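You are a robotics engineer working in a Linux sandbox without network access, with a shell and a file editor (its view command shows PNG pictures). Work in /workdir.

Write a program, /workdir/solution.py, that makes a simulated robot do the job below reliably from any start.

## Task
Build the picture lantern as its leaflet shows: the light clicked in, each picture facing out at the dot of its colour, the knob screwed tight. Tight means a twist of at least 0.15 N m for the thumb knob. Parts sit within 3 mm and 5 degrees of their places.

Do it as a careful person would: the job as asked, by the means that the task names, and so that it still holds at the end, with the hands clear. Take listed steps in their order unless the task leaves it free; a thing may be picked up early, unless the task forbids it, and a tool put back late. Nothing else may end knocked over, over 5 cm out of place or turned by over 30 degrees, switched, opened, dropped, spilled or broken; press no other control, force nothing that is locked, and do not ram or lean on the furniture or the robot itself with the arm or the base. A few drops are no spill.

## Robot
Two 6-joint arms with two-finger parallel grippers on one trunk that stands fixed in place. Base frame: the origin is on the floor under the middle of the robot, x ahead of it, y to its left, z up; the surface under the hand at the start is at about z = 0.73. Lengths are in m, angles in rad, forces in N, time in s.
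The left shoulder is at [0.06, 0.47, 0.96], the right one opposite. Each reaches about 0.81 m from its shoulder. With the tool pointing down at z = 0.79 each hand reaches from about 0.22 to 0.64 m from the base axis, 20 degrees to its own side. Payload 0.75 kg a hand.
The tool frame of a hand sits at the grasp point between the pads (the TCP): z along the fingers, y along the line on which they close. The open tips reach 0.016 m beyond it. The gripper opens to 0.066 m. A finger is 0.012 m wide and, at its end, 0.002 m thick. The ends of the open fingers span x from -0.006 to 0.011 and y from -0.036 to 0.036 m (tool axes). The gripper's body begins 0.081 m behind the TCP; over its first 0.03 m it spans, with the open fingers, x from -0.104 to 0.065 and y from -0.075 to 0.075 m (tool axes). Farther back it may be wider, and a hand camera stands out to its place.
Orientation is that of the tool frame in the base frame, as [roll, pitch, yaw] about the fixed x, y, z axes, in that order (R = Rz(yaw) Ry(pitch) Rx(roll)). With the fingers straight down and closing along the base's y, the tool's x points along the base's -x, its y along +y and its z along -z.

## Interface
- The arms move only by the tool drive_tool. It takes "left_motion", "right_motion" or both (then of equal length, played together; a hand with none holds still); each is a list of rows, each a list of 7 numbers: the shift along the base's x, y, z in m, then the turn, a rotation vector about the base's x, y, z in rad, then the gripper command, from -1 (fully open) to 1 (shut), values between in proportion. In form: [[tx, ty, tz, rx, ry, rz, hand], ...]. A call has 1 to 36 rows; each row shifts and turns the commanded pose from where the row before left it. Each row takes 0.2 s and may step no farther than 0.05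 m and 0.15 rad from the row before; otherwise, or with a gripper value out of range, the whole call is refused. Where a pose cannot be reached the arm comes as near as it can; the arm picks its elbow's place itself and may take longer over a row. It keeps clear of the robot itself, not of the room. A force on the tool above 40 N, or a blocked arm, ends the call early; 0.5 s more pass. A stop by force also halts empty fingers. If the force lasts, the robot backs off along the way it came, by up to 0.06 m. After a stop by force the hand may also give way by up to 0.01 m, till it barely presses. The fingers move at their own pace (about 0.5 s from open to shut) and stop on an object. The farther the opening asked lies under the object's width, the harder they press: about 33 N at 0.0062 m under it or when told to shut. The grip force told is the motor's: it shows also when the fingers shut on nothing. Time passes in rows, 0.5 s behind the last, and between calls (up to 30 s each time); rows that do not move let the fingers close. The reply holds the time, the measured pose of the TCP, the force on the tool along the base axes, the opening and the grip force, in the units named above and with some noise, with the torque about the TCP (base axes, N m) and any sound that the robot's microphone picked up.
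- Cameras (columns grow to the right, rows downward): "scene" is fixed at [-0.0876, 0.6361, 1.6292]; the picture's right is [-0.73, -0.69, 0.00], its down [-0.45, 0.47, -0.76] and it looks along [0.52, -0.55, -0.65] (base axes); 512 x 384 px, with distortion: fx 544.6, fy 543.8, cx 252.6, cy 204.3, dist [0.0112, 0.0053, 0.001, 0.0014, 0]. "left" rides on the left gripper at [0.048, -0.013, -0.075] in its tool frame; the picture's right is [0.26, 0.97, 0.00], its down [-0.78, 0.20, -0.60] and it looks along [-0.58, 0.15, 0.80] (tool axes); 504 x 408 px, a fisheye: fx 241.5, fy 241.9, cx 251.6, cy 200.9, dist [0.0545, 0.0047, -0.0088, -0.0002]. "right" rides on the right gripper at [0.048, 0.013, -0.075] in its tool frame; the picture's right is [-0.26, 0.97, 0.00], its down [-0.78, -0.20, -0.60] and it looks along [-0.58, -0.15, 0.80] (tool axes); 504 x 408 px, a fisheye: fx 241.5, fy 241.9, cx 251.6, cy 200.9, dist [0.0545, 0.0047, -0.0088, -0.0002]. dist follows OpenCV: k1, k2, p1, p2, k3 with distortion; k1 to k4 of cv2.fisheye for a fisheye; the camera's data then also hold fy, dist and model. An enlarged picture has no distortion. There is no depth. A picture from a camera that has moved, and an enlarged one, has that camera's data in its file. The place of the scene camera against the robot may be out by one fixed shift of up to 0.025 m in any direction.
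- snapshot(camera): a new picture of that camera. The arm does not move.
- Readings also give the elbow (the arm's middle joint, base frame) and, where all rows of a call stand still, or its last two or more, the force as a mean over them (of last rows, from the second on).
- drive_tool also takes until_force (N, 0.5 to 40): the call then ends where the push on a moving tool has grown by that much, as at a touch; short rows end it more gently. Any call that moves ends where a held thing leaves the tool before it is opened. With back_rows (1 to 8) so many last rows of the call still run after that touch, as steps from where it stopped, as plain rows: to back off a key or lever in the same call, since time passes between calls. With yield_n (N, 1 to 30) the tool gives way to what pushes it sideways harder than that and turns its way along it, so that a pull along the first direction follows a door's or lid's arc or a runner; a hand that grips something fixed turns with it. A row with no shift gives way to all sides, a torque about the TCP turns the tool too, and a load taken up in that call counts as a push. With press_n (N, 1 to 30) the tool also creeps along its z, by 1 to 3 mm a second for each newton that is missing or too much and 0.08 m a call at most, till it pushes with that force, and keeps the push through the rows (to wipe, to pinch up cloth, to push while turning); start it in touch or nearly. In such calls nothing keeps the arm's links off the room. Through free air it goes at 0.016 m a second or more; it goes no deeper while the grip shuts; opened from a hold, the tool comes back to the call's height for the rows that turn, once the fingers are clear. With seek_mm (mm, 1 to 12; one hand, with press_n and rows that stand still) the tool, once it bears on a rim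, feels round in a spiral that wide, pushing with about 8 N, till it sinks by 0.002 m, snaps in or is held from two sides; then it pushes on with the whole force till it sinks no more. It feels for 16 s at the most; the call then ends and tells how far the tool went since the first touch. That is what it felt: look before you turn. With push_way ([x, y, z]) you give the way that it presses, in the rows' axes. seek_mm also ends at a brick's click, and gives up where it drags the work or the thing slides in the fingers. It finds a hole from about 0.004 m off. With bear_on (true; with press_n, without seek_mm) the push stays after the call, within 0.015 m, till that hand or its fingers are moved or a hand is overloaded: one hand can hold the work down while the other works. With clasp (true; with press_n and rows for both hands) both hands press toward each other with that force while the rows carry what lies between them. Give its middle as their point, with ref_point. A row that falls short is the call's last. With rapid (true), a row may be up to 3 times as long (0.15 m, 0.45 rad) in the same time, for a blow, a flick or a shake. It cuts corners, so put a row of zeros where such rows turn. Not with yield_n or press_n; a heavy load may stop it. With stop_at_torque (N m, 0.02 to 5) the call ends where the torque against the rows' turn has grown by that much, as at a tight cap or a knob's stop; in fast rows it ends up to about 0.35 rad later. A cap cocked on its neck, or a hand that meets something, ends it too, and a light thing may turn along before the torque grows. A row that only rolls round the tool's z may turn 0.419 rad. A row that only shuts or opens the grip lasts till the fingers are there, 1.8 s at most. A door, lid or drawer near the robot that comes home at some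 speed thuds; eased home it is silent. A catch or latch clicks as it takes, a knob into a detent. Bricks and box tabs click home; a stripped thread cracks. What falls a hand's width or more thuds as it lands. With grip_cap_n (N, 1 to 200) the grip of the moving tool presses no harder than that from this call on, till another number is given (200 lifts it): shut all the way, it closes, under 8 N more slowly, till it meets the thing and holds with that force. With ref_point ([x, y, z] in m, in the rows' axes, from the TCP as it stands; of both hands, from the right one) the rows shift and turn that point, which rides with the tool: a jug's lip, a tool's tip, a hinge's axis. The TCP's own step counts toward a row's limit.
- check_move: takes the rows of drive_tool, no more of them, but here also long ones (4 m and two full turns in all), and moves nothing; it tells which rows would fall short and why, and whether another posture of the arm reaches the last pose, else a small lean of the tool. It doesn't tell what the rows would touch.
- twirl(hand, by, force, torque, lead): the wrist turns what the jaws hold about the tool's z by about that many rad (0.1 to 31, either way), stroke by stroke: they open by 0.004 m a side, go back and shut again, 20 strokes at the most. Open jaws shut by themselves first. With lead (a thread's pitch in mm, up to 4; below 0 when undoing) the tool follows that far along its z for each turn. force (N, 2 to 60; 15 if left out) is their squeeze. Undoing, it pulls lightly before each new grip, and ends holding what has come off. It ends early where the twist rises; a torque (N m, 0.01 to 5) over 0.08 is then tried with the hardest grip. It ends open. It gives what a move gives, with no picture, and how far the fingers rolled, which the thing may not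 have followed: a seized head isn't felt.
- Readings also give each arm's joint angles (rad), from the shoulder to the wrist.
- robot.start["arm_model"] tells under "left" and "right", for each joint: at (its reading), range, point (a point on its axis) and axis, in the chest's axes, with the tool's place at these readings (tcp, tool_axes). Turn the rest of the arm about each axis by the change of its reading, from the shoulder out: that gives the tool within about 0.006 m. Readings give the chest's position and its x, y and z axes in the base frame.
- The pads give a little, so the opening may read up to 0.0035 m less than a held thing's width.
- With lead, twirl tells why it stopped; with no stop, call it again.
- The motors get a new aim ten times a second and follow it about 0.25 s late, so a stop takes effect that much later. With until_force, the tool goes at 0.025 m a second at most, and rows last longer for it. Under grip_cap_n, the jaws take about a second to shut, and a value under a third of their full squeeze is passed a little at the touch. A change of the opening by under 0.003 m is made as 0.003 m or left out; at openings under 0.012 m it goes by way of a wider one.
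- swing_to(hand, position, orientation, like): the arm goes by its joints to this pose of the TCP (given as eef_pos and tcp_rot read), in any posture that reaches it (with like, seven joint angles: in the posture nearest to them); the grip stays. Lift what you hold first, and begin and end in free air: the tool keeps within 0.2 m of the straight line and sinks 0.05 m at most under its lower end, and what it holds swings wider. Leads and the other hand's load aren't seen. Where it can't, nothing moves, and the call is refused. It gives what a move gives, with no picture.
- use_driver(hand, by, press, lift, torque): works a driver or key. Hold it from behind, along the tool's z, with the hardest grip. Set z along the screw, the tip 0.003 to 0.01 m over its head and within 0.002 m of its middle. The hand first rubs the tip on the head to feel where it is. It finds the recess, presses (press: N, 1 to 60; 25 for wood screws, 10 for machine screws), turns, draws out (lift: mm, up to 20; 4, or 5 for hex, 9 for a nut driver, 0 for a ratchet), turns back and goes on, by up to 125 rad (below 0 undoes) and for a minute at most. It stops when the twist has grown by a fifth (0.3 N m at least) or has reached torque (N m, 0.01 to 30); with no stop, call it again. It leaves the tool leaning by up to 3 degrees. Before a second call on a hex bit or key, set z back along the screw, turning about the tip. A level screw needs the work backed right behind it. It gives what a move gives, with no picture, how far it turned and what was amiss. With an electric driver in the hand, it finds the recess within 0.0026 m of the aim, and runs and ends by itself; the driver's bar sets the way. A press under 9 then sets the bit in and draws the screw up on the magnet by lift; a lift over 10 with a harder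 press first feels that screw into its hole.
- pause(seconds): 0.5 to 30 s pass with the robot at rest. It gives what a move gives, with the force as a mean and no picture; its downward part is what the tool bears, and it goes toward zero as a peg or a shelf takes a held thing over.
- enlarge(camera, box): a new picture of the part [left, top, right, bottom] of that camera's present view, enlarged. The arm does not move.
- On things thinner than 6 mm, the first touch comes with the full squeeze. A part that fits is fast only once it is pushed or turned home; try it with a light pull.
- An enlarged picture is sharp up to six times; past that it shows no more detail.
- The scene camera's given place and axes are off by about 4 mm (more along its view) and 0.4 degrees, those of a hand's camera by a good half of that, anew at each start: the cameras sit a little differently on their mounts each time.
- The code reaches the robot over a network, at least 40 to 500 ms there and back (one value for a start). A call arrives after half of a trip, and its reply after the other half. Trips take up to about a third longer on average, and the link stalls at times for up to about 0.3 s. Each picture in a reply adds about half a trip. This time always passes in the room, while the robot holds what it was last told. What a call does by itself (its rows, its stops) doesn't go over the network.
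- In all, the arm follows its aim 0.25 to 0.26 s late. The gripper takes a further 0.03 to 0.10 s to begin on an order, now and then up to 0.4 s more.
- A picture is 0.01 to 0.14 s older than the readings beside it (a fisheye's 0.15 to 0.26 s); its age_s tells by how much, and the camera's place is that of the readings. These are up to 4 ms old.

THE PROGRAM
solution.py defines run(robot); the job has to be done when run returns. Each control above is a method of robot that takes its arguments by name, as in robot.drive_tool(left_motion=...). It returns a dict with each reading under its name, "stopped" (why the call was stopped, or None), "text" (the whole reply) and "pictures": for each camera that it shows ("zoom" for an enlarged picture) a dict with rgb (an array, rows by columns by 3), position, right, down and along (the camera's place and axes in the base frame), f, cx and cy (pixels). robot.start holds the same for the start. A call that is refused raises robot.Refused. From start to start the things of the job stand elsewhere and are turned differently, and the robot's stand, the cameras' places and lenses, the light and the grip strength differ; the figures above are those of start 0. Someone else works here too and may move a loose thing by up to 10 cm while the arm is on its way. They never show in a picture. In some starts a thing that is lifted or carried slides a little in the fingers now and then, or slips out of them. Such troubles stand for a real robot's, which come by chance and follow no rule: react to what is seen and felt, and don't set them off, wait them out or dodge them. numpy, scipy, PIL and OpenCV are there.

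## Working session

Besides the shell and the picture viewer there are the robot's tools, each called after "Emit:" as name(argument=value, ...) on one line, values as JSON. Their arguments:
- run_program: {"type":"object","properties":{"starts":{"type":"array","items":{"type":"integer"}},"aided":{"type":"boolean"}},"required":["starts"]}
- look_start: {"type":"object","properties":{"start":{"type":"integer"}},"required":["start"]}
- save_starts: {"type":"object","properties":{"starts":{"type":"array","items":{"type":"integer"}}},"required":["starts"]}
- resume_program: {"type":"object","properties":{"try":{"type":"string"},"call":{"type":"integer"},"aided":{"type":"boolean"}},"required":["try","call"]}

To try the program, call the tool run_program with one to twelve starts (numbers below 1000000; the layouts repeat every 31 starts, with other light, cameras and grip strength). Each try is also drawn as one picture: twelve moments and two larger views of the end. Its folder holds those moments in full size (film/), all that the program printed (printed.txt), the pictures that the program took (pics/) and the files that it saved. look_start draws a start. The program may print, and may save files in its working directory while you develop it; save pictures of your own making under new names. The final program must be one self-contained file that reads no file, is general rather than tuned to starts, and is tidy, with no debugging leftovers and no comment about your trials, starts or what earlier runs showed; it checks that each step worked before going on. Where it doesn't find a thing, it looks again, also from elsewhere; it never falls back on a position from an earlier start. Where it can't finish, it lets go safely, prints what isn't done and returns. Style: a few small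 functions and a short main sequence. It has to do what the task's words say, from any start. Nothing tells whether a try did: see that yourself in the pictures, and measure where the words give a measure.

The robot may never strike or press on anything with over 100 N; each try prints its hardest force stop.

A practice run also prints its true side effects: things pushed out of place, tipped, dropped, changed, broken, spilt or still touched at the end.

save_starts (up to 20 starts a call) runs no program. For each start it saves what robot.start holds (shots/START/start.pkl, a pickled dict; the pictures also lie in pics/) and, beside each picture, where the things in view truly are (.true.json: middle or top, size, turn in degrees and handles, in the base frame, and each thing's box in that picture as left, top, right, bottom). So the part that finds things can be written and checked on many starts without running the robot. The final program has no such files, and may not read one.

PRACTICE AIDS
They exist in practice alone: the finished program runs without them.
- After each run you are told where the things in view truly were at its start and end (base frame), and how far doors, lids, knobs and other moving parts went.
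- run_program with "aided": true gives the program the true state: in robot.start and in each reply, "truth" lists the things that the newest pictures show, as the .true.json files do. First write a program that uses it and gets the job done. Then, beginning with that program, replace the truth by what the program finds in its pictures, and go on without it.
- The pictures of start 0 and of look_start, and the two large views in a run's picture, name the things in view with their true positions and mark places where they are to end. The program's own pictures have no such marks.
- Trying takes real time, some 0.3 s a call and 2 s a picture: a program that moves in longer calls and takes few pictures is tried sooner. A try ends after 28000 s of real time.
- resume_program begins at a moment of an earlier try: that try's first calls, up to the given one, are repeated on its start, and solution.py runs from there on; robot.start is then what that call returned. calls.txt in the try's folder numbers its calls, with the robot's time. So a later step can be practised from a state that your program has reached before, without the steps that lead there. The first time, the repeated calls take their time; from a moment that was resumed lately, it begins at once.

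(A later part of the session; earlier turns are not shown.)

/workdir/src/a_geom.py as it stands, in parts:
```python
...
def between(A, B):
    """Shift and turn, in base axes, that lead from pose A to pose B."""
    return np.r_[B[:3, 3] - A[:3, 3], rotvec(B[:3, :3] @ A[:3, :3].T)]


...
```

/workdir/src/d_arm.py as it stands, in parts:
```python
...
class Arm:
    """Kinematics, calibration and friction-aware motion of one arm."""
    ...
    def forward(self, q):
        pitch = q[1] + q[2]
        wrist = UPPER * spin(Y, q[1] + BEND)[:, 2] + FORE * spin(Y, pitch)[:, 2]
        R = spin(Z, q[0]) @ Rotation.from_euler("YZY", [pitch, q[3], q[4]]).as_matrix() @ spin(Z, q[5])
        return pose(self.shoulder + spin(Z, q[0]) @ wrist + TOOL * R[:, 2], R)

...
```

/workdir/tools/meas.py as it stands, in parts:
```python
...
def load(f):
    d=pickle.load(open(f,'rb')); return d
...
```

```bash
cd /workdir; tail -32 runs/007_start0/solution.py; python - <<'E'
import pickle
d=pickle.load(open('/workdir/runs/007_start0/fr.pkl','rb')); print(type(d),len(d)); print(d[0] if isinstance(d,list) else list(d)[:5])
E
```

```text
import sys; sys.path.insert(0,'/workdir/src')
from k0 import *
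def run(robot):
    a=Arm(robot,'left'); h='left'
    rng=np.random.default_rng(int(robot.start['right_eef_pos'][0]*1e4))
    P=pose([0.36,0.1,0.88],down(-0.7,0.0)); a.goto(raised(P),hold=1); a.goto(P,hold=1); q0=ik(h,P); log=[]
    def rec(tag,x=None):
        log.append((tag,x,a.r['t'],ik(h,a.cmd),ik(h,tcp(h,a.r)),tcp(h,a.r),a.r[h+'_ft_force'],a.r[h+'_moment'])); return log[-1][4]-log[-1][3]
    sg=np.array([1,1,-1,1,1,1]); c=[]
    for s in (1,-1,1,-1):
        a.send([fk(h,q0+s*sg*0.03*k/5) for k in range(-3,6)]); c.append(rec('sweep',s))
    c=np.mean(c,0)
    for mode in ('pulse','hold','step'):
      for i in range(70):
        q=log[-1][4]; x=rng.uniform(-1,1,6)*np.array([18,30,24,24,24,24])*1e-3*(1 if mode=='pulse' else 0.75)
        x=np.where(np.abs(q-q0)>0.04,-np.abs(x)*np.sign(q-q0),x)
        if mode=='pulse': a.send([fk(h,q-c+x),fk(h,q-c)])
        if mode=='hold': a.send([fk(h,q-c+x)]*3+[fk(h,q-c)])
        if mode=='step': a.send([fk(h,q-c+x)])
        rec(mode,x)
    pickle.dump((c,log),open('fr.pkl','wb'))
def raised(P):
    P=P.copy(); P[2,3]+=.1; return P
<class 'tuple'> 2
[array([-0.00550013,  0.00081275,  0.01866641,  0.01775174, -0.00395268,
       -0.0153281 ]), [('sweep', 1, 9.7, array([-0.8594981 ,  0.53860354,  1.41866848,  0.03      ,  1.21432063,
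       -0.1594981 ]), array([-0.86980237,  0.52535037,  1.44690386,  0.04398269,  1.20683304,
       -0.17894055]), array([[-0.76023626,  0.64960398,  0.00744998,  0.3701    ],
       [ 0.64895385,  0.75884604,  0.05487787,  0.1153    ],
       [ 0.0299955 ,  0.04655484, -0.99846528,  0.8728    ],
       [ 0.        ,  0.        ,  0.        ,  1.        ]]), [-4.0, 4.0, 0.5], [-0.04, -0.03, 0.05]), ('sweep', -1, 12.5, array([-0.9194981 ,  0.47860354,  1.47866848, -0.03      ,  1.15432063,
       -0.2194981 ]), array([-0.92018769,  0.49244966,  1.48826476, -0.00574011,  1.15448883,
       -0.2322741 ]), array([[-7.74034280e-01,  6.33143618e-01, -3.03869266e-04,
         3.44500000e-01],
       [ 6.33123948e-01,  7.74006264e-01, -8.26854402e-03,
         9.45000000e-02],
       [-4.99997917e-03, -6.59252343e-03, -9.99965769e-01,
         8.76700000e-01],
       [ 0.00000000e+00,  0.00000000e+00,  0.00000000e+00,
         1.00000000e+00]]), [3.7, -5.1, -0.8], [0.03, -0.03, -0.1]), ('sweep', 1, 15.3, array([-0.8594981 ,  0.53860354,  1.41866848,  0.03      ,  1.21432063,
       -0.1594981 ]), array([-0.86874326,  0.52618096,  1.44762637,  0.04276755,  1.20608431,
       -0.17846538]), array([[-0.76086162,  0.64888656,  0.00598616,  0.3702    ],
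       [ 0.64817352,  0.75952023,  0.05477328,  0.1156    ],
       [ 0.03099504,  0.04555496, -0.99848087,  0.8722    ],
       [ 0.        ,  0.        ,  0.        ,  1.        ]]), [-3.7, 4.6, -0.3], [-0.08, -0.02, 0.05]), ('sweep', -1, 18.1, array([-0.9194981 ,  0.47860354,  1.47866848, -0.03      ,  1.15432063,
       -0.2194981 ]), array([-0.9212596 ,  0.49368416,  1.48654457, -0.01000319,  1.1540656 ,
       -0.22962479]), array([[-0.77276648,  0.634684  , -0.00285916,  0.3438    ],
       [ 0.63467075,  0.77269918, -0.0113588 ,  0.0933    ],
       [-0.00499998, -0.01059232, -0.9999314 ,  0.8766    ],
       [ 0.        ,  0.        ,  0.        ,  1.        ]]), [4.1, -5.3, -0.9], [0.05, 0.04, -0.04]), ('pulse', array([-0.00281022,  0.01227031, -0.01906922, -0.01095816, -0.00072208,
        0.00162304]), 19.6, array([-0.91575947,  0.49287142,  1.46787816, -0.02775492,  1.15801828,
       -0.21429669]), array([-0.92254533,  0.49333425,  1.48314312, -0.00734932,  1.15631723,
       -0.23199251]), array([[-7.72757211e-01,  6.34701733e-01, -4.43178202e-05,
         3.44100000e-01],
       [ 6.34663134e-01,  7.72709442e-01, -1.10826665e-02,
         9.27000000e-02],
       [-6.99994283e-03, -8.59233734e-03, -9.99938584e-01,
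         8.77700000e-01],
       [ 0.00000000e+00,  0.00000000e+00,  0.00000000e+00,
         1.00000000e+00]]), [0.3, -1.3, 0.4], [-0.05, 0.01, -0.02]), ('pulse', array([0.01730833, 0.00738859, 0.00279038, 0.00337288, 0.00249746,
       0.01990342]), 21.0, array([-0.9170452 ,  0.49252151,  1.46447671, -0.02510106,  1.16026992,
       -0.21666441]), array([-0.91904914,  0.49400789,  1.48270403, -0.00684361,  1.15830597,
       -0.22471456]), array([[-7.70221626e-01,  6.37775559e-01, -9.91250712e-04,
         3.45300000e-01],
       [ 6.37756730e-01,  7.70184842e-01, -9.03676122e-03,
         9.40000000e-02],
       [-4.99997917e-03, -7.59248573e-03, -9.99958676e-01,
         8.77500000e-01],
       [ 0.00000000e+00,  0.00000000e+00,  0.00000000e+00,
         1.00000000e+00]]), [1.2, -0.6, -0.9], [-0.01, 0.0, -0.04]), ('pulse', array([-0.00387242, -0.00222845, -0.0016078 ,  0.01720976,  0.01286501,
       -0.00691562]), 22.4, array([-0.91354901,  0.49319514,  1.46403762, -0.02459535,  1.16225866,
       -0.20938645]), array([-0.92034179,  0.49346056,  1.48324998,  0.00242591,  1.16231803,
       -0.22771228]), array([[-7.68950725e-01,  6.39299403e-01,  3.32504537e-03,
         3.45600000e-01],
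       [ 6.39301011e-01,  7.68956264e-01, -6.93229230e-04,
         9.54000000e-02],
       [-2.99999550e-03,  1.59264575e-03, -9.99994232e-01,
         8.77600000e-01],
       [ 0.00000000e+00,  0.00000000e+00,  0.00000000e+00,
         1.00000000e+00]]), [-1.0, 1.4, -0.6], [-0.04, -0.06, -0.02]), ('pulse', array([ 0.01381263, -0.02760562, -0.00949698, -0.00152994,  0.00550061,
        0.00320949]), 23.8, array([-0.91484167,  0.49264782,  1.46458357, -0.01532583,  1.16627071,
       -0.21238417]), array([-0.91628444,  0.49062131,  1.48159257,  0.00175366,  1.1605148 ,
       -0.2253823 ]), array([[-7.70200060e-01,  6.37767473e-01,  6.67219597e-03,
         3.47700000e-01],
       [ 6.37738873e-01,  7.70228852e-01, -6.05355528e-03,
         9.56000000e-02],
       [-8.99987850e-03, -4.07329902e-04, -9.99959417e-01,
         8.79400000e-01],
       [ 0.00000000e+00,  0.00000000e+00,  0.00000000e+00,
         1.00000000e+00]]), [1.4, -0.7, 0.5], [0.01, 0.03, 0.08]), ('pulse', array([ 0.0096089 ,  0.00767128, -0.01195585, -0.0224207 , -0.00829439,
       -0.01099525]), 25.3, array([-0.91078431,  0.48980857,  1.46292617, -0.01599808,  1.16446748,
       -0.2100542 ]), array([-0.91628994,  0.49114371,  1.47968078,  0.00221724,  1.15481842,
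       -0.22656432]), array([[-0.77076996,  0.63701299,  0.01131885,  0.3488    ],
       [ 0.63691262,  0.77085142, -0.01141918,  0.0943    ],
       [-0.01599932, -0.00159245, -0.99987073,  0.8797    ],
       [ 0.        ,  0.        ,  0.        ,  1.        ]]), [1.5, -1.3, -0.6], [-0.03, 0.06, 0.09]), ('pulse', array([-0.00845923,  0.01088175,  0.00497072,  0.00746233, -0.01475645,
        0.02015705]), 26.8, array([-0.91078981,  0.49033096,  1.46101438, -0.01553449,  1.1587711 ,
       -0.21123622]), array([-0.9170472 ,  0.48986001,  1.48261575,  0.00254918,  1.15119836,
       -0.21845788]), array([[-0.7649806 ,  0.64392719,  0.0127456 ,  0.3485    ],
       [ 0.64380177,  0.76508511, -0.01280821,  0.0942    ],
       [-0.01799903, -0.00159239, -0.99983674,  0.8795    ],
       [ 0.        ,  0.        ,  0.        ,  1.        ]]), [-0.5, -0.5, -0.6], [0.02, -0.02, -0.08]), ('pulse', array([-0.00334046,  0.01338121, -0.01658031,  0.01193292, -0.00691757,
        0.01776732]), 28.2, array([-0.91154708,  0.48904726,  1.46394934, -0.01520255,  1.15515105,
       -0.20312977]), array([-0.91717323,  0.49006864,  1.47912255,  0.01179728,  1.1491804 ,
       -0.21835342]), array([[-0.76228453,  0.64684462,  0.022679  ,  0.3507    ],
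       [ 0.64675917,  0.76260133, -0.01190759,  0.094     ],
       [-0.0249974 ,  0.00559088, -0.99967188,  0.8804    ],
       [ 0.        ,  0.        ,  0.        ,  1.        ]]), [1.9, -1.6, 0.4], [-0.07, -0.03, -0.07]), ('pulse', array([ 0.00499023, -0.01880991,  0.00407831, -0.01800797, -0.00295193,
       -0.01349774]), 29.6, array([-0.91167311,  0.48925589,  1.46045615, -0.00595446,  1.15313308,
       -0.20302532]), array([-0.91774626,  0.48824923,  1.48082863,  0.01264076,  1.1464181 ,
       -0.22328654]), array([[-0.76480464,  0.64377621,  0.02502092,  0.3507    ],
       [ 0.64365368,  0.7651934 , -0.01374779,  0.0938    ],
       [-0.02799634,  0.00559043, -0.99959239,  0.8808    ],
       [ 0.        ,  0.        ,  0.        ,  1.        ]]), [-0.7, 1.8, 0.3], [-0.06, 0.01, 0.05]), ('pulse', array([ 0.00118372, -0.00890693,  0.0026058 ,  0.02298551, -0.01883222,
        0.00094949]), 31.0, array([-0.91224614,  0.48743649,  1.46216222, -0.00511098,  1.15037078,
       -0.20795843]), array([-0.91734271,  0.48874122,  1.47902189,  0.01484058,  1.14304639,
       -0.22180732]), array([[-0.76339934,  0.64525483,  0.02945588,  0.3519    ],
       [ 0.64508359,  0.763939  , -0.01625949,  0.0932    ],
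       [-0.03299401,  0.00658902, -0.99943383,  0.8811    ],
       [ 0.        ,  0.        ,  0.        ,  1.        ]]), [0.3, -0.3, -0.1], [0.0, -0.06, -0.03]), ('pulse', array([0.00993727, 0.0035132 , 0.00556412, 0.02231843, 0.02263025,
       0.00321483]), 32.5, array([-0.91184258,  0.48792847,  1.46035548, -0.00291115,  1.14699908,
       -0.20647922]), array([-0.91713741,  0.48829901,  1.47970525,  0.01993887,  1.14892999,
       -0.21966125]), array([[-0.76092898,  0.64816531,  0.02947582,  0.3519    ],
       [ 0.6482309 ,  0.76139562, -0.00856815,  0.0949    ],
       [-0.02799634,  0.01258738, -0.99952877,  0.8811    ],
       [ 0.        ,  0.        ,  0.        ,  1.        ]]), [-0.4, 0.1, -0.7], [0.08, -0.01, 0.04]), ('pulse', array([-0.01548185,  0.02148261, -0.01064234,  0.00642926, -0.01113503,
       -0.023146  ]), 33.9, array([-0.91163728,  0.48748627,  1.46103884,  0.00218713,  1.15288267,
       -0.20433314]), array([-0.9209412 ,  0.49025236,  1.4800403 ,  0.02054876,  1.14476214,
       -0.22378143]), array([[-0.76088483,  0.64814615,  0.03099752,  0.3509    ],
       [ 0.64819329,  0.76141194, -0.00986447,  0.0934    ],
       [-0.0299955 ,  0.01258665, -0.99947078,  0.8801    ],
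       [ 0.        ,  0.        ,  0.        ,  1.        ]]), [2.3, -3.2, -1.3], [-0.07, -0.01, 0.09]), ('pulse', array([-0.01274845, -0.01412287,  0.00885162, -0.00311396, -0.00154714,
        0.02361531]), 35.3, array([-0.91544107,  0.48943962,  1.46137389,  0.00279703,  1.14871483,
       -0.20845333]), array([-0.92520373,  0.48970146,  1.4827618 ,  0.02476011,  1.14742812,
       -0.21776756]), array([[-0.75313628,  0.6571266 ,  0.03115078,  0.3491    ],
       [ 0.65735066,  0.75357506, -0.00383886,  0.0937    ],
       [-0.02599707,  0.0175858 , -0.99950732,  0.8796    ],
       [ 0.        ,  0.        ,  0.        ,  1.        ]]), [-1.0, 1.0, -0.5], [-0.05, 0.0, -0.02]), ('pulse', array([-0.00706215,  0.00647641,  0.01404476, -0.00807283,  0.00287166,
       -0.02086765]), 36.9, array([-0.9197036 ,  0.48888872,  1.4640954 ,  0.00700838,  1.15138081,
       -0.20243946]), array([-0.92519074,  0.49019338,  1.48404458,  0.02417118,  1.14869337,
       -0.22249751]), array([[-0.75646922,  0.65339045,  0.02890061,  0.3486    ],
       [ 0.65362483,  0.75681677, -0.00172256,  0.0942    ],
       [-0.02299797,  0.01758709, -0.99958081,  0.879     ],
       [ 0.        ,  0.        ,  0.        ,  1.        ]]), [-0.4, 1.6, -1.5], [0.03, 0.05, 0.07]), ('pulse', array([ 0.01552221,  0.00552937, -0.00541658, -0.01115918,  0.00763674,
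       -0.00959924]), 38.3, array([-0.91969062,  0.48938064,  1.46537817,  0.00641944,  1.15264605,
       -0.20716941]), array([-0.92244535,  0.49103047,  1.48188874,  0.0258839 ,  1.15250503,
       -0.22738174]), array([[-0.76105951,  0.64804746,  0.02868626,  0.3498    ],
       [ 0.6483421 ,  0.76134804,  0.00129894,  0.0953    ],
       [-0.02099846,  0.01958708, -0.99958762,  0.8792    ],
       [ 0.        ,  0.        ,  0.        ,  1.        ]]), [-0.5, 0.7, -0.8], [0.05, 0.07, 0.02]), ('pulse', array([-0.00715781, -0.00650666,  0.01464059, -0.02188384,  0.01241323,
       -0.00727513]), 39.8, array([-0.91694523,  0.49021772,  1.46322234,  0.00813216,  1.15645772,
       -0.21205363]), array([-0.92367981,  0.48937015,  1.48605147,  0.02207352,  1.15639904,
       -0.22699953]), array([[-0.76115276,  0.64819726,  0.02206317,  0.3476    ],
       [ 0.64842154,  0.76126927,  0.00431423,  0.0961    ],
       [-0.01399954,  0.01759002, -0.99974727,  0.8788    ],
       [ 0.        ,  0.        ,  0.        ,  1.        ]]), [-3.0, 3.0, -1.0], [-0.01, 0.01, 0.04]), ('pulse', array([ 1.56547502e-02, -4.93422592e-03,  6.97604973e-03, -1.35221461e-03,
        4.42754859e-05,  1.35780016e-02]), 41.2, array([-0.91817968,  0.4885574 ,  1.46738506,  0.00432179,  1.16035172,
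       -0.21167143]), array([-0.92063191,  0.48894793,  1.48648641,  0.02680131,  1.155292  ,
       -0.22689771]), array([[-0.76177794,  0.64730936,  0.02617163,  0.3495    ],
       [ 0.64764063,  0.76192161,  0.00608892,  0.0974    ],
       [-0.01599932,  0.02158821, -0.99963892,  0.8789    ],
       [ 0.        ,  0.        ,  0.        ,  1.        ]]), [0.1, 1.0, -1.3], [-0.07, 0.0, -0.02]), ('pulse', array([-0.00092944,  0.01065761, -0.00873308,  0.00738405, -0.0073344 ,
        0.01169675]), 42.6, array([-0.91513179,  0.48813518,  1.46782   ,  0.00904958,  1.15924469,
       -0.21156961]), array([-0.92166073,  0.48931328,  1.48561642,  0.02949445,  1.14906909,
       -0.22316507]), array([[-0.75777496,  0.65172284,  0.032163  ,  0.3504    ],
       [ 0.65211058,  0.75812088,  0.00212586,  0.0962    ],
       [-0.02299797,  0.02258476, -0.99948038,  0.879     ],
       [ 0.        ,  0.        ,  0.        ,  1.        ]]), [2.3, -3.0, -0.5], [-0.08, -0.01, -0.03]), ('pulse', array([-0.01523205,  0.00510073, -0.01506656, -0.00945623, -0.01546854,
       -0.01745326]), 44.2, array([-0.9161606 ,  0.48850054,  1.46695001,  0.01174271,  1.15302177,
       -0.20783696]), array([-0.92989483,  0.490051  ,  1.48441302,  0.03039944,  1.14683929,
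       -0.23182103]), array([[-7.57719250e-01,  6.51671484e-01,  3.44356646e-02,
         3.47900000e-01],
       [ 6.52062643e-01,  7.58165075e-01,  1.70097187e-04,
         9.33000000e-02],
       [-2.59970708e-02,  2.25830964e-02, -9.99406902e-01,
         8.79000000e-01],
       [ 0.00000000e+00,  0.00000000e+00,  0.00000000e+00,
         1.00000000e+00]]), [1.0, -2.7, -0.4], [-0.04, 0.0, 0.03]), ('pulse', array([ 0.00202529,  0.02199814,  0.02396429, -0.00798733, -0.00791672,
        0.01929966]), 45.6, array([-0.9243947 ,  0.48923825,  1.46574661,  0.0126477 ,  1.15079197,
       -0.21649292]), array([-0.9296613 ,  0.48866823,  1.495464  ,  0.03406656,  1.1450372 ,
       -0.23020911]), array([[-0.75587872,  0.65390866,  0.03241655,  0.3467    ],
       [ 0.65443595,  0.75607049,  0.00842677,  0.0962    ],
       [-0.01899886,  0.02758417, -0.99943892,  0.8766    ],
       [ 0.        ,  0.        ,  0.        ,  1.        ]]), [-1.1, 2.0, -1.7], [-0.04, -0.02, -0.05]), ('pulse', array([ 0.00800574, -0.01601816, -0.00922414, -0.00484789, -0.01257136,
< truncated lines 185-1212 >
... ,  1.        ]]), [-3.1, 3.1, -0.8], [0.0, -0.06, 0.0]), ('step', array([-0.00983234, -0.00488885,  0.01363669, -0.01175244, -0.01163012,
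       -0.0084503 ]), 304.4, array([-0.92533233,  0.4733345 ,  1.47876335,  0.00510369,  1.22334883,
       -0.14498664]), array([-0.92969092,  0.4773261 ,  1.48564651,  0.02413745,  1.22753792,
       -0.15411232]), array([[-0.7076652 ,  0.70646278, -0.01096819,  0.3379    ],
       [ 0.70511441,  0.70713269,  0.05269753,  0.1052    ],
       [ 0.04498481,  0.02955838, -0.99855028,  0.8848    ],
       [ 0.        ,  0.        ,  0.        ,  1.        ]]), [2.2, -2.5, -0.3], [0.06, 0.04, -0.07]), ('step', array([ 0.00949033,  0.00567424,  0.0112663 ,  0.00760227, -0.01286871,
       -0.00638778]), 305.7, array([-0.91470046,  0.48218759,  1.47824641,  0.01398798,  1.21862189,
       -0.14517199]), array([-0.92728838,  0.47941248,  1.48588004,  0.02527635,  1.21831902,
       -0.15535825]), array([[-0.7099837 ,  0.70419118, -0.00615923,  0.3399    ],
       [ 0.70319261,  0.70939451,  0.04774489,  0.1047    ],
       [ 0.03799086,  0.02956697, -0.99884057,  0.8837    ],
       [ 0.        ,  0.        ,  0.        ,  1.        ]]), [0.5, -2.8, 1.3], [0.0, 0.06, 0.0]), ('step', array([-0.00539031,  0.0205257 ,  0.00940535,  0.00235376, -0.00934605,
        0.00901356]), 306.9, array([-0.92717856,  0.49912543,  1.47661898,  0.00987838,  1.21292565,
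       -0.13101658]), array([-0.92914648,  0.48400708,  1.49293021,  0.02557327,  1.20658104,
       -0.15160251]), array([[-0.70575179,  0.70843484, -0.00587265,  0.3391    ],
       [ 0.70743983,  0.70515662,  0.04778099,  0.1044    ],
       [ 0.03799086,  0.02956697, -0.99884057,  0.8796    ],
       [ 0.        ,  0.        ,  0.        ,  1.        ]]), [0.6, -0.2, 1.5], [0.06, 0.04, 0.02]), ('step', array([-0.01101541,  0.02120242, -0.01624453, -0.00274132, -0.01272033,
        0.01660436]), 308.1, array([-0.93466176,  0.50439675,  1.45801928,  0.00508022,  1.19781339,
       -0.11967005]), array([-0.93649611,  0.49291834,  1.48185171,  0.02412183,  1.20011195,
       -0.13861738]), array([[-0.69165096,  0.72223025, -0.00155255,  0.3386    ],
       [ 0.72160877,  0.69114188,  0.04004605,  0.0989    ],
       [ 0.0299955 ,  0.02657756, -0.99919663,  0.8784    ],
       [ 0.        ,  0.        ,  0.        ,  1.        ]]), [-4.0, 4.6, 0.1], [0.07, 0.01, 0.06]), ('step', array([ 0.00820612,  0.00305525, -0.0053108 ,  0.01657374, -0.00382836,
       -0.00268549]), 309.4, array([-0.92278987,  0.49516084,  1.4578745 ,  0.02294384,  1.20023628,
       -0.12597476]), array([-0.93274026,  0.49229476,  1.48266435,  0.03580784,  1.19523255,
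       -0.13832026]), array([[-0.69104098,  0.72274833,  0.00985981,  0.3422    ],
       [ 0.72241711,  0.69014288,  0.04261839,  0.1006    ],
       [ 0.0239977 ,  0.03657395, -0.99904277,  0.8785    ],
       [ 0.        ,  0.        ,  0.        ,  1.        ]]), [-0.6, 1.5, 0.7], [0.03, 0.04, 0.06]), ('step', array([ 0.00069593, -0.00657805, -0.00853804, -0.00560303,  0.0033762 ,
       -0.01158419]), 310.7, array([-0.9265442 ,  0.48490396,  1.45545991,  0.01245308,  1.20256144,
       -0.13457634]), array([-0.93197319,  0.49235844,  1.47744578,  0.03208444,  1.20210807,
       -0.14196138]), array([[-0.69532824,  0.71866678,  0.00605819,  0.3421    ],
       [ 0.71822197,  0.69454358,  0.04202887,  0.1002    ],
       [ 0.02599707,  0.03357498, -0.99909803,  0.8799    ],
       [ 0.        ,  0.        ,  0.        ,  1.        ]]), [0.5, -1.0, -2.5], [0.04, 0.03, -0.06]), ('step', array([ 0.00376557,  0.02060412,  0.01348254, -0.01470959, -0.00988536,
       -0.00826384]), 311.9, array([-9.22707497e-01,  5.12149815e-01,  1.47226192e+00, -3.76881617e-04,
        1.19617540e+00, -1.34897117e-01]), array([-0.93256921,  0.50059436,  1.48472682,  0.02388538,  1.19066528,
       -0.14380864]), array([[-0.69809604,  0.71599937, -0.00261076,  0.3402    ],
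       [ 0.71533294,  0.69759485,  0.04074555,  0.0997    ],
       [ 0.03099504,  0.02657674, -0.99916614,  0.874     ],
       [ 0.        ,  0.        ,  0.        ,  1.        ]]), [0.5, -0.7, 2.1], [0.04, 0.02, -0.04]), ('step', array([ 0.01343507,  0.00103156,  0.00839592,  0.00040808, -0.01768748,
       -0.00558302]), 313.1, array([-0.91363402,  0.50081317,  1.47445633,  0.00654173,  1.17693048,
       -0.13406356]), array([-0.92328265,  0.50161209,  1.48604733,  0.02063407,  1.18088142,
       -0.14551949]), array([[-7.06765645e-01,  7.07447068e-01, -9.84137288e-04,
         3.44000000e-01],
       [ 7.07040617e-01,  7.06405407e-01,  3.29388547e-02,
         1.00800000e-01],
       [ 2.39976961e-02,  2.25842258e-02, -9.99456884e-01,
         8.73100000e-01],
       [ 0.00000000e+00,  0.00000000e+00,  0.00000000e+00,
         1.00000000e+00]]), [-0.6, -0.5, 0.8], [0.01, 0.05, -0.07]), ('step', array([ 0.00358426, -0.00982762,  0.01402556,  0.01049519, -0.00519297,
       -0.01757981]), 314.3, array([-0.91419826,  0.49097173,  1.48140648,  0.01337753,  1.17964114,
       -0.14777119]), array([-0.92315601,  0.50230505,  1.48505773,  0.03101471,  1.18292943,
       -0.15931525]), array([[-0.7138006 ,  0.70032588,  0.00568996,  0.3455    ],
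       [ 0.69993773,  0.7130795 ,  0.04006005,  0.1021    ],
       [ 0.0239977 ,  0.0325775 , -0.99918107,  0.8731    ],
       [ 0.        ,  0.        ,  0.        ,  1.        ]]), [2.4, -2.8, -0.6], [-0.05, -0.02, -0.04]), ('step', array([ 0.00485681, -0.00537389, -0.00551901,  0.01603579, -0.00891679,
        0.01179515]), 315.5, array([-0.91279908,  0.49611842,  1.46087232,  0.02929876,  1.17796532,
       -0.13219201]), array([-0.92267252,  0.50254164,  1.48481793,  0.04485238,  1.17421335,
       -0.14951556]), array([[-0.70335526,  0.71052419,  0.02113629,  0.3488    ],
       [ 0.71070063,  0.70232231,  0.04059542,  0.1023    ],
       [ 0.01399954,  0.04357458, -0.99895209,  0.8731    ],
       [ 0.        ,  0.        ,  0.        ,  1.        ]]), [-0.3, -0.1, -1.3], [0.01, 0.07, 0.06]), ('step', array([-5.21040990e-03,  1.43694480e-02,  7.55450879e-05, -1.15779099e-02,
        6.85571692e-03,  1.65614133e-03]), 316.8, array([-0.9223828 ,  0.51609834,  1.46622707,  0.01552273,  1.18502175,
       -0.13253132]), array([-0.92400212,  0.50423368,  1.48398142,  0.03621575,  1.17929037,
       -0.14727949]), array([[-0.7032691 ,  0.71083485,  0.01124223,  0.3465    ],
       [ 0.71061357,  0.70240727,  0.0406495 ,  0.1017    ],
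       [ 0.02099846,  0.03657642, -0.99911022,  0.8725    ],
       [ 0.        ,  0.        ,  0.        ,  1.        ]]), [-0.9, 2.6, 0.8], [0.02, -0.05, -0.07]), ('step', array([-0.00895022,  0.00146006,  0.01303133, -0.00220179, -0.00835107,
       -0.00055648]), 318.0, array([-0.92745221,  0.50488099,  1.47834634,  0.01626222,  1.17489197,
       -0.13250786]), array([-0.92639865,  0.50491459,  1.49255043,  0.03091716,  1.16938369,
       -0.1479144 ]), array([[-0.7032691 ,  0.71088218,  0.00768793,  0.3443    ],
       [ 0.71061357,  0.70260174,  0.03713697,  0.1011    ],
       [ 0.02099846,  0.03158043, -0.99928061,  0.8698    ],
       [ 0.        ,  0.        ,  0.        ,  1.        ]]), [2.9, -3.2, 0.4], [0.08, -0.03, 0.03]), ('step', array([ 0.00320871, -0.00052642, -0.01155645, -0.00638042, -0.01437294,
       -0.0004133 ]), 319.3, array([-0.91768981,  0.50357542,  1.46232757,  0.006785  ,  1.15896343,
       -0.13299959]), array([-0.92595213,  0.50465019,  1.48505292,  0.02691923,  1.16043066,
       -0.14614074]), array([[-0.70341541,  0.71062753,  0.01467256,  0.3464    ],
       [ 0.7107614 ,  0.7031029 ,  0.0215532 ,  0.0974    ],
       [ 0.00499998,  0.02558954, -0.99966003,  0.8719    ],
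       [ 0.        ,  0.        ,  0.        ,  1.        ]]), [-1.5, 0.5, -1.2], [0.08, 0.0, -0.01]), ('step', array([-0.00506846,  0.0062256 , -0.00933649, -0.0044797 ,  0.0134054 ,
       -0.01703728]), 320.5, array([-0.92552046,  0.51006305,  1.45705003,  0.00468779,  1.17778875,
       -0.14784992]), array([-0.92643006,  0.50573864,  1.4806373 ,  0.0221384 ,  1.17233723,
       -0.14944389]), array([[-0.70689996,  0.70728739,  0.00608245,  0.3449    ],
       [ 0.70717498,  0.70656515,  0.02586952,  0.0976    ],
       [ 0.01399954,  0.02258852, -0.99964682,  0.8726    ],
       [ 0.        ,  0.        ,  0.        ,  1.        ]]), [-2.5, 3.7, -0.8], [0.01, -0.09, -0.07]), ('step', array([ 0.00528262,  0.02047534,  0.00281954, -0.00502028, -0.01238865,
       -0.01451379]), 321.8, array([-9.15647317e-01,  5.25401235e-01,  1.46479044e+00, -6.33614664e-04,
        1.16390127e+00, -1.48629573e-01]), array([-0.92666877,  0.5116274 ,  1.47767839,  0.01713637,  1.16584678,
       -0.15683754]), array([[-0.71326257,  0.70088259,  0.00448424,  0.3451    ],
       [ 0.70081061,  0.71305972,  0.02025633,  0.0956    ],
       [ 0.01099978,  0.01759068, -0.99978476,  0.8706    ],
       [ 0.        ,  0.        ,  0.        ,  1.        ]]), [-0.1, -0.5, 1.9], [0.04, -0.02, -0.06]), ('step', array([ 0.01019618,  0.02071032, -0.01083005, -0.00682884,  0.01748799,
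       -0.00583764]), 323.0, array([-0.91097246,  0.53152498,  1.44818193, -0.00744421,  1.18728745,
       -0.14734708]), array([-0.92223906,  0.51836656,  1.47577429,  0.00939694,  1.18018168,
       -0.15715588]), array([[-0.71854426,  0.69536285, -0.01283166,  0.3439    ],
       [ 0.69479022,  0.7185304 ,  0.03131473,  0.0983    ],
       [ 0.03099504,  0.0135857 , -0.9994272 ,  0.868     ],
       [ 0.        ,  0.        ,  0.        ,  1.        ]]), [-4.1, 4.9, 1.0], [-0.01, -0.05, -0.09]), ('step', array([-0.0074701 , -0.01782244, -0.01527808, -0.0016838 , -0.00023221,
       -0.00418431]), 324.3, array([-0.92420903,  0.49973137,  1.44182981, -0.01003859,  1.18390214,
       -0.14601209]), array([-0.92562298,  0.51486173,  1.47209235,  0.00604399,  1.17473826,
       -0.15633642]), array([[-0.71667168,  0.69736901, -0.00762651,  0.3437    ],
       [ 0.69715188,  0.71666077,  0.01940614,  0.0949    ],
       [ 0.01899886,  0.008591  , -0.9997826 ,  0.8706    ],
       [ 0.        ,  0.        ,  0.        ,  1.        ]]), [0.9, -0.1, -2.7], [-0.05, -0.05, 0.0]), ('step', array([-0.00897747, -0.0072586 , -0.00943761,  0.00063471, -0.00651111,
        0.0128339 ]), 325.5, array([-0.92910033,  0.50679038,  1.44398834, -0.01107303,  1.17217983,
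       -0.12817442]), array([-0.93145377,  0.51621936,  1.46744761,  0.00570088,  1.16777847,
       -0.14509316]), array([[-0.70481579,  0.70938842, -0.00166683,  0.3431    ],
       [ 0.70933329,  0.70478693,  0.01103079,  0.091     ],
       [ 0.00899988,  0.00659234, -0.99993777,  0.8712    ],
       [ 0.        ,  0.        ,  0.        ,  1.        ]]), [0.8, 0.8, -1.2], [0.06, 0.03, 0.04]), ('step', array([ 0.00716635, -0.01935622, -0.00935123,  0.01404963, -0.01146285,
       -0.01260544]), 326.9, array([-0.91878729,  0.49605039,  1.43942997,  0.00199878,  1.1602683 ,
       -0.1423705 ]), array([-0.92824435,  0.51327232,  1.46275739,  0.01297583,  1.15716576,
       -0.14487029]), array([[-7.04809090e-01,  7.09247560e-01,  1.45618160e-02,
         3.47700000e-01],
       [ 7.09326547e-01,  7.04879926e-01,  3.72928248e-04,
         8.96000000e-02],
       [-9.99983333e-03,  1.05919259e-02, -9.99893902e-01,
         8.73900000e-01],
       [ 0.00000000e+00,  0.00000000e+00,  0.00000000e+00,
         1.00000000e+00]]), [0.8, -0.7, -2.9], [0.02, 0.05, -0.02]), ('step', array([ 0.00863844,  0.01563076,  0.0093053 ,  0.01308924, -0.00563604,
       -0.00802396]), 328.1, array([-0.91410579,  0.52809034,  1.45339628,  0.00831334,  1.1554824 ,
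       -0.13756615]), array([-0.92665716,  0.51745041,  1.46480293,  0.02665458,  1.14873931,
       -0.15001305]), array([[-0.7054842 ,  0.70825283,  0.02588398,  0.3507    ],
       [ 0.70858737,  0.7055974 ,  0.00602063,  0.091     ],
       [-0.01399954,  0.02258852, -0.99964682,  0.8714    ],
       [ 0.        ,  0.        ,  0.        ,  1.        ]]), [-0.3, -0.2, 2.7], [-0.02, -0.01, 0.01]), ('step', array([-0.00186621, -0.01171875,  0.01768917,  0.00065642, -0.00403204,
        0.00571097]), 329.3, array([-0.92302324,  0.50491892,  1.4638257 ,  0.00955927,  1.14865995,
       -0.12897397]), array([-0.9261588 ,  0.51703833,  1.47280124,  0.02825715,  1.14539648,
       -0.15026925]), array([[-0.70551806,  0.70826904,  0.02447928,  0.35      ],
       [ 0.70862138,  0.70551425,  0.01026537,  0.0928    ],
       [-0.00999983,  0.02458895, -0.99964763,  0.8694    ],
       [ 0.        ,  0.        ,  0.        ,  1.        ]]), [2.5, -4.8, -0.2], [0.01, 0.01, 0.09]), ('step', array([-0.012381  , -0.00605586, -0.00648785, -0.00256001, -0.0166127 ,
        0.01797921]), 330.5, array([-0.93303967,  0.51016972,  1.44764698,  0.0079454 ,  1.13273646,
       -0.11696194]), array([-0.93284363,  0.51731964,  1.46662414,  0.02706913,  1.13568192,
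       -0.13666187]), array([[-0.69102404,  0.72208369,  0.03287736,  0.3496    ],
       [ 0.72239941,  0.69146892, -0.00313499,  0.0876    ],
       [-0.0249974 ,  0.02158423, -0.99945448,  0.871     ],
       [ 0.        ,  0.        ,  0.        ,  1.        ]]), [-0.3, 1.1, -1.4], [0.11, 0.04, 0.08]), ('step', array([ 0.00049041,  0.00083901, -0.00769806, -0.01206323,  0.00747288,
       -0.0012714 ]), 331.8, array([-0.92685309,  0.5173459 ,  1.44025967, -0.00274583,  1.14710749,
       -0.12260517]), array([-0.93232029,  0.51641491,  1.46543256,  0.01227993,  1.14001682,
       -0.13083569]), array([[-0.69180975,  0.72178211,  0.02073285,  0.3474    ],
       [ 0.72177443,  0.69206704, -0.00921321,  0.0865    ],
       [-0.02099846,  0.00859065, -0.9997426 ,  0.8717    ],
       [ 0.        ,  0.        ,  0.        ,  1.        ]]), [-3.0, 3.2, -0.8], [-0.05, -0.03, -0.01]), ('step', array([ 0.00818711,  0.00068224,  0.00084138,  0.00902127,  0.01159306,
       -0.00551599]), 333.1, array([-0.91863305,  0.5162844 ,  1.44760753,  0.00354947,  1.15556257,
       -0.12102358]), array([-0.93169027,  0.51742081,  1.46333503,  0.02291286,  1.15145209,
       -0.13344656]), array([[-0.69119027,  0.72232402,  0.02245033,  0.3482    ],
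       [ 0.72257319,  0.69127726,  0.00487273,  0.0892    ],
       [-0.01199971,  0.01958999, -0.99973608,  0.8718    ],
       [ 0.        ,  0.        ,  0.        ,  1.        ]]), [0.1, 0.6, 0.1], [-0.06, -0.01, -0.04]), ('step', array([ 1.08713774e-03, -4.86333505e-03,  1.69291473e-03, -1.04412734e-02,
        1.44818502e-02, -4.68104624e-05]), 334.2, array([-0.92510301,  0.51174473,  1.44636154, -0.00528015,  1.16988663,
       -0.11816526]), array([-0.93132867,  0.51668027,  1.46417378,  0.01871904,  1.16500998,
       -0.13414452]), array([[-0.69340342,  0.72046114,  0.01128911,  0.346     ],
       [ 0.72054681,  0.69327215,  0.01363907,  0.0912    ],
       [ 0.002     ,  0.01759171, -0.99984325,  0.8719    ],
       [ 0.        ,  0.        ,  0.        ,  1.        ]]), [2.1, -0.1, -1.3], [-0.04, -0.04, 0.04])]]
```

```bash
cd /workdir; cat > tmp/c.py <<'E'
exec(open('/workdir/tools/meas.py').read())
class R0: pass
T,st=load('runs/008_start0/truth.pkl'); r=R0(); r.start=st; a=Arm(r,'left')
def jac(q): return np.array([between(a.forward(q),a.forward(q+1e-5*e))/1e-5 for e in np.eye(6)]).T
for s in range(3):
    c,log=load(f'runs/007_start{s}/fr.pkl')
    D=np.array([l[3]-l[4] for l in log]); tau=np.array([-jac(l[4]).T@np.r_[l[6],l[7]] for l in log])
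    out=[]
    for j in range(6):
        k=np.polyfit(D[:,j],tau[:,j],1); out.append((k[0],np.corrcoef(D[:,j],tau[:,j])[0,1],-k[1]/k[0]*1e3))
    print(np.array(out).T)
E
python tmp/c.py
```

```text
[[ 18.2   32.   118.27  10.    30.12   6.36]
 [  0.28   0.39   0.64   0.32   0.2    0.57]
 [  5.74   4.97 -19.06 -18.17   0.85  13.44]]
[[ 26.18  18.49 106.21  13.6   28.34   7.33]
 [  0.36   0.25   0.6    0.41   0.19   0.61]
 [ -3.88   6.75 -21.22  13.01  -1.08 -10.76]]
[[ 11.63  26.51 106.27   7.61  45.69   8.03]
 [  0.2    0.36   0.54   0.25   0.32   0.72]
 [ -3.43  11.92 -19.3   17.35   3.97  -8.07]]
```

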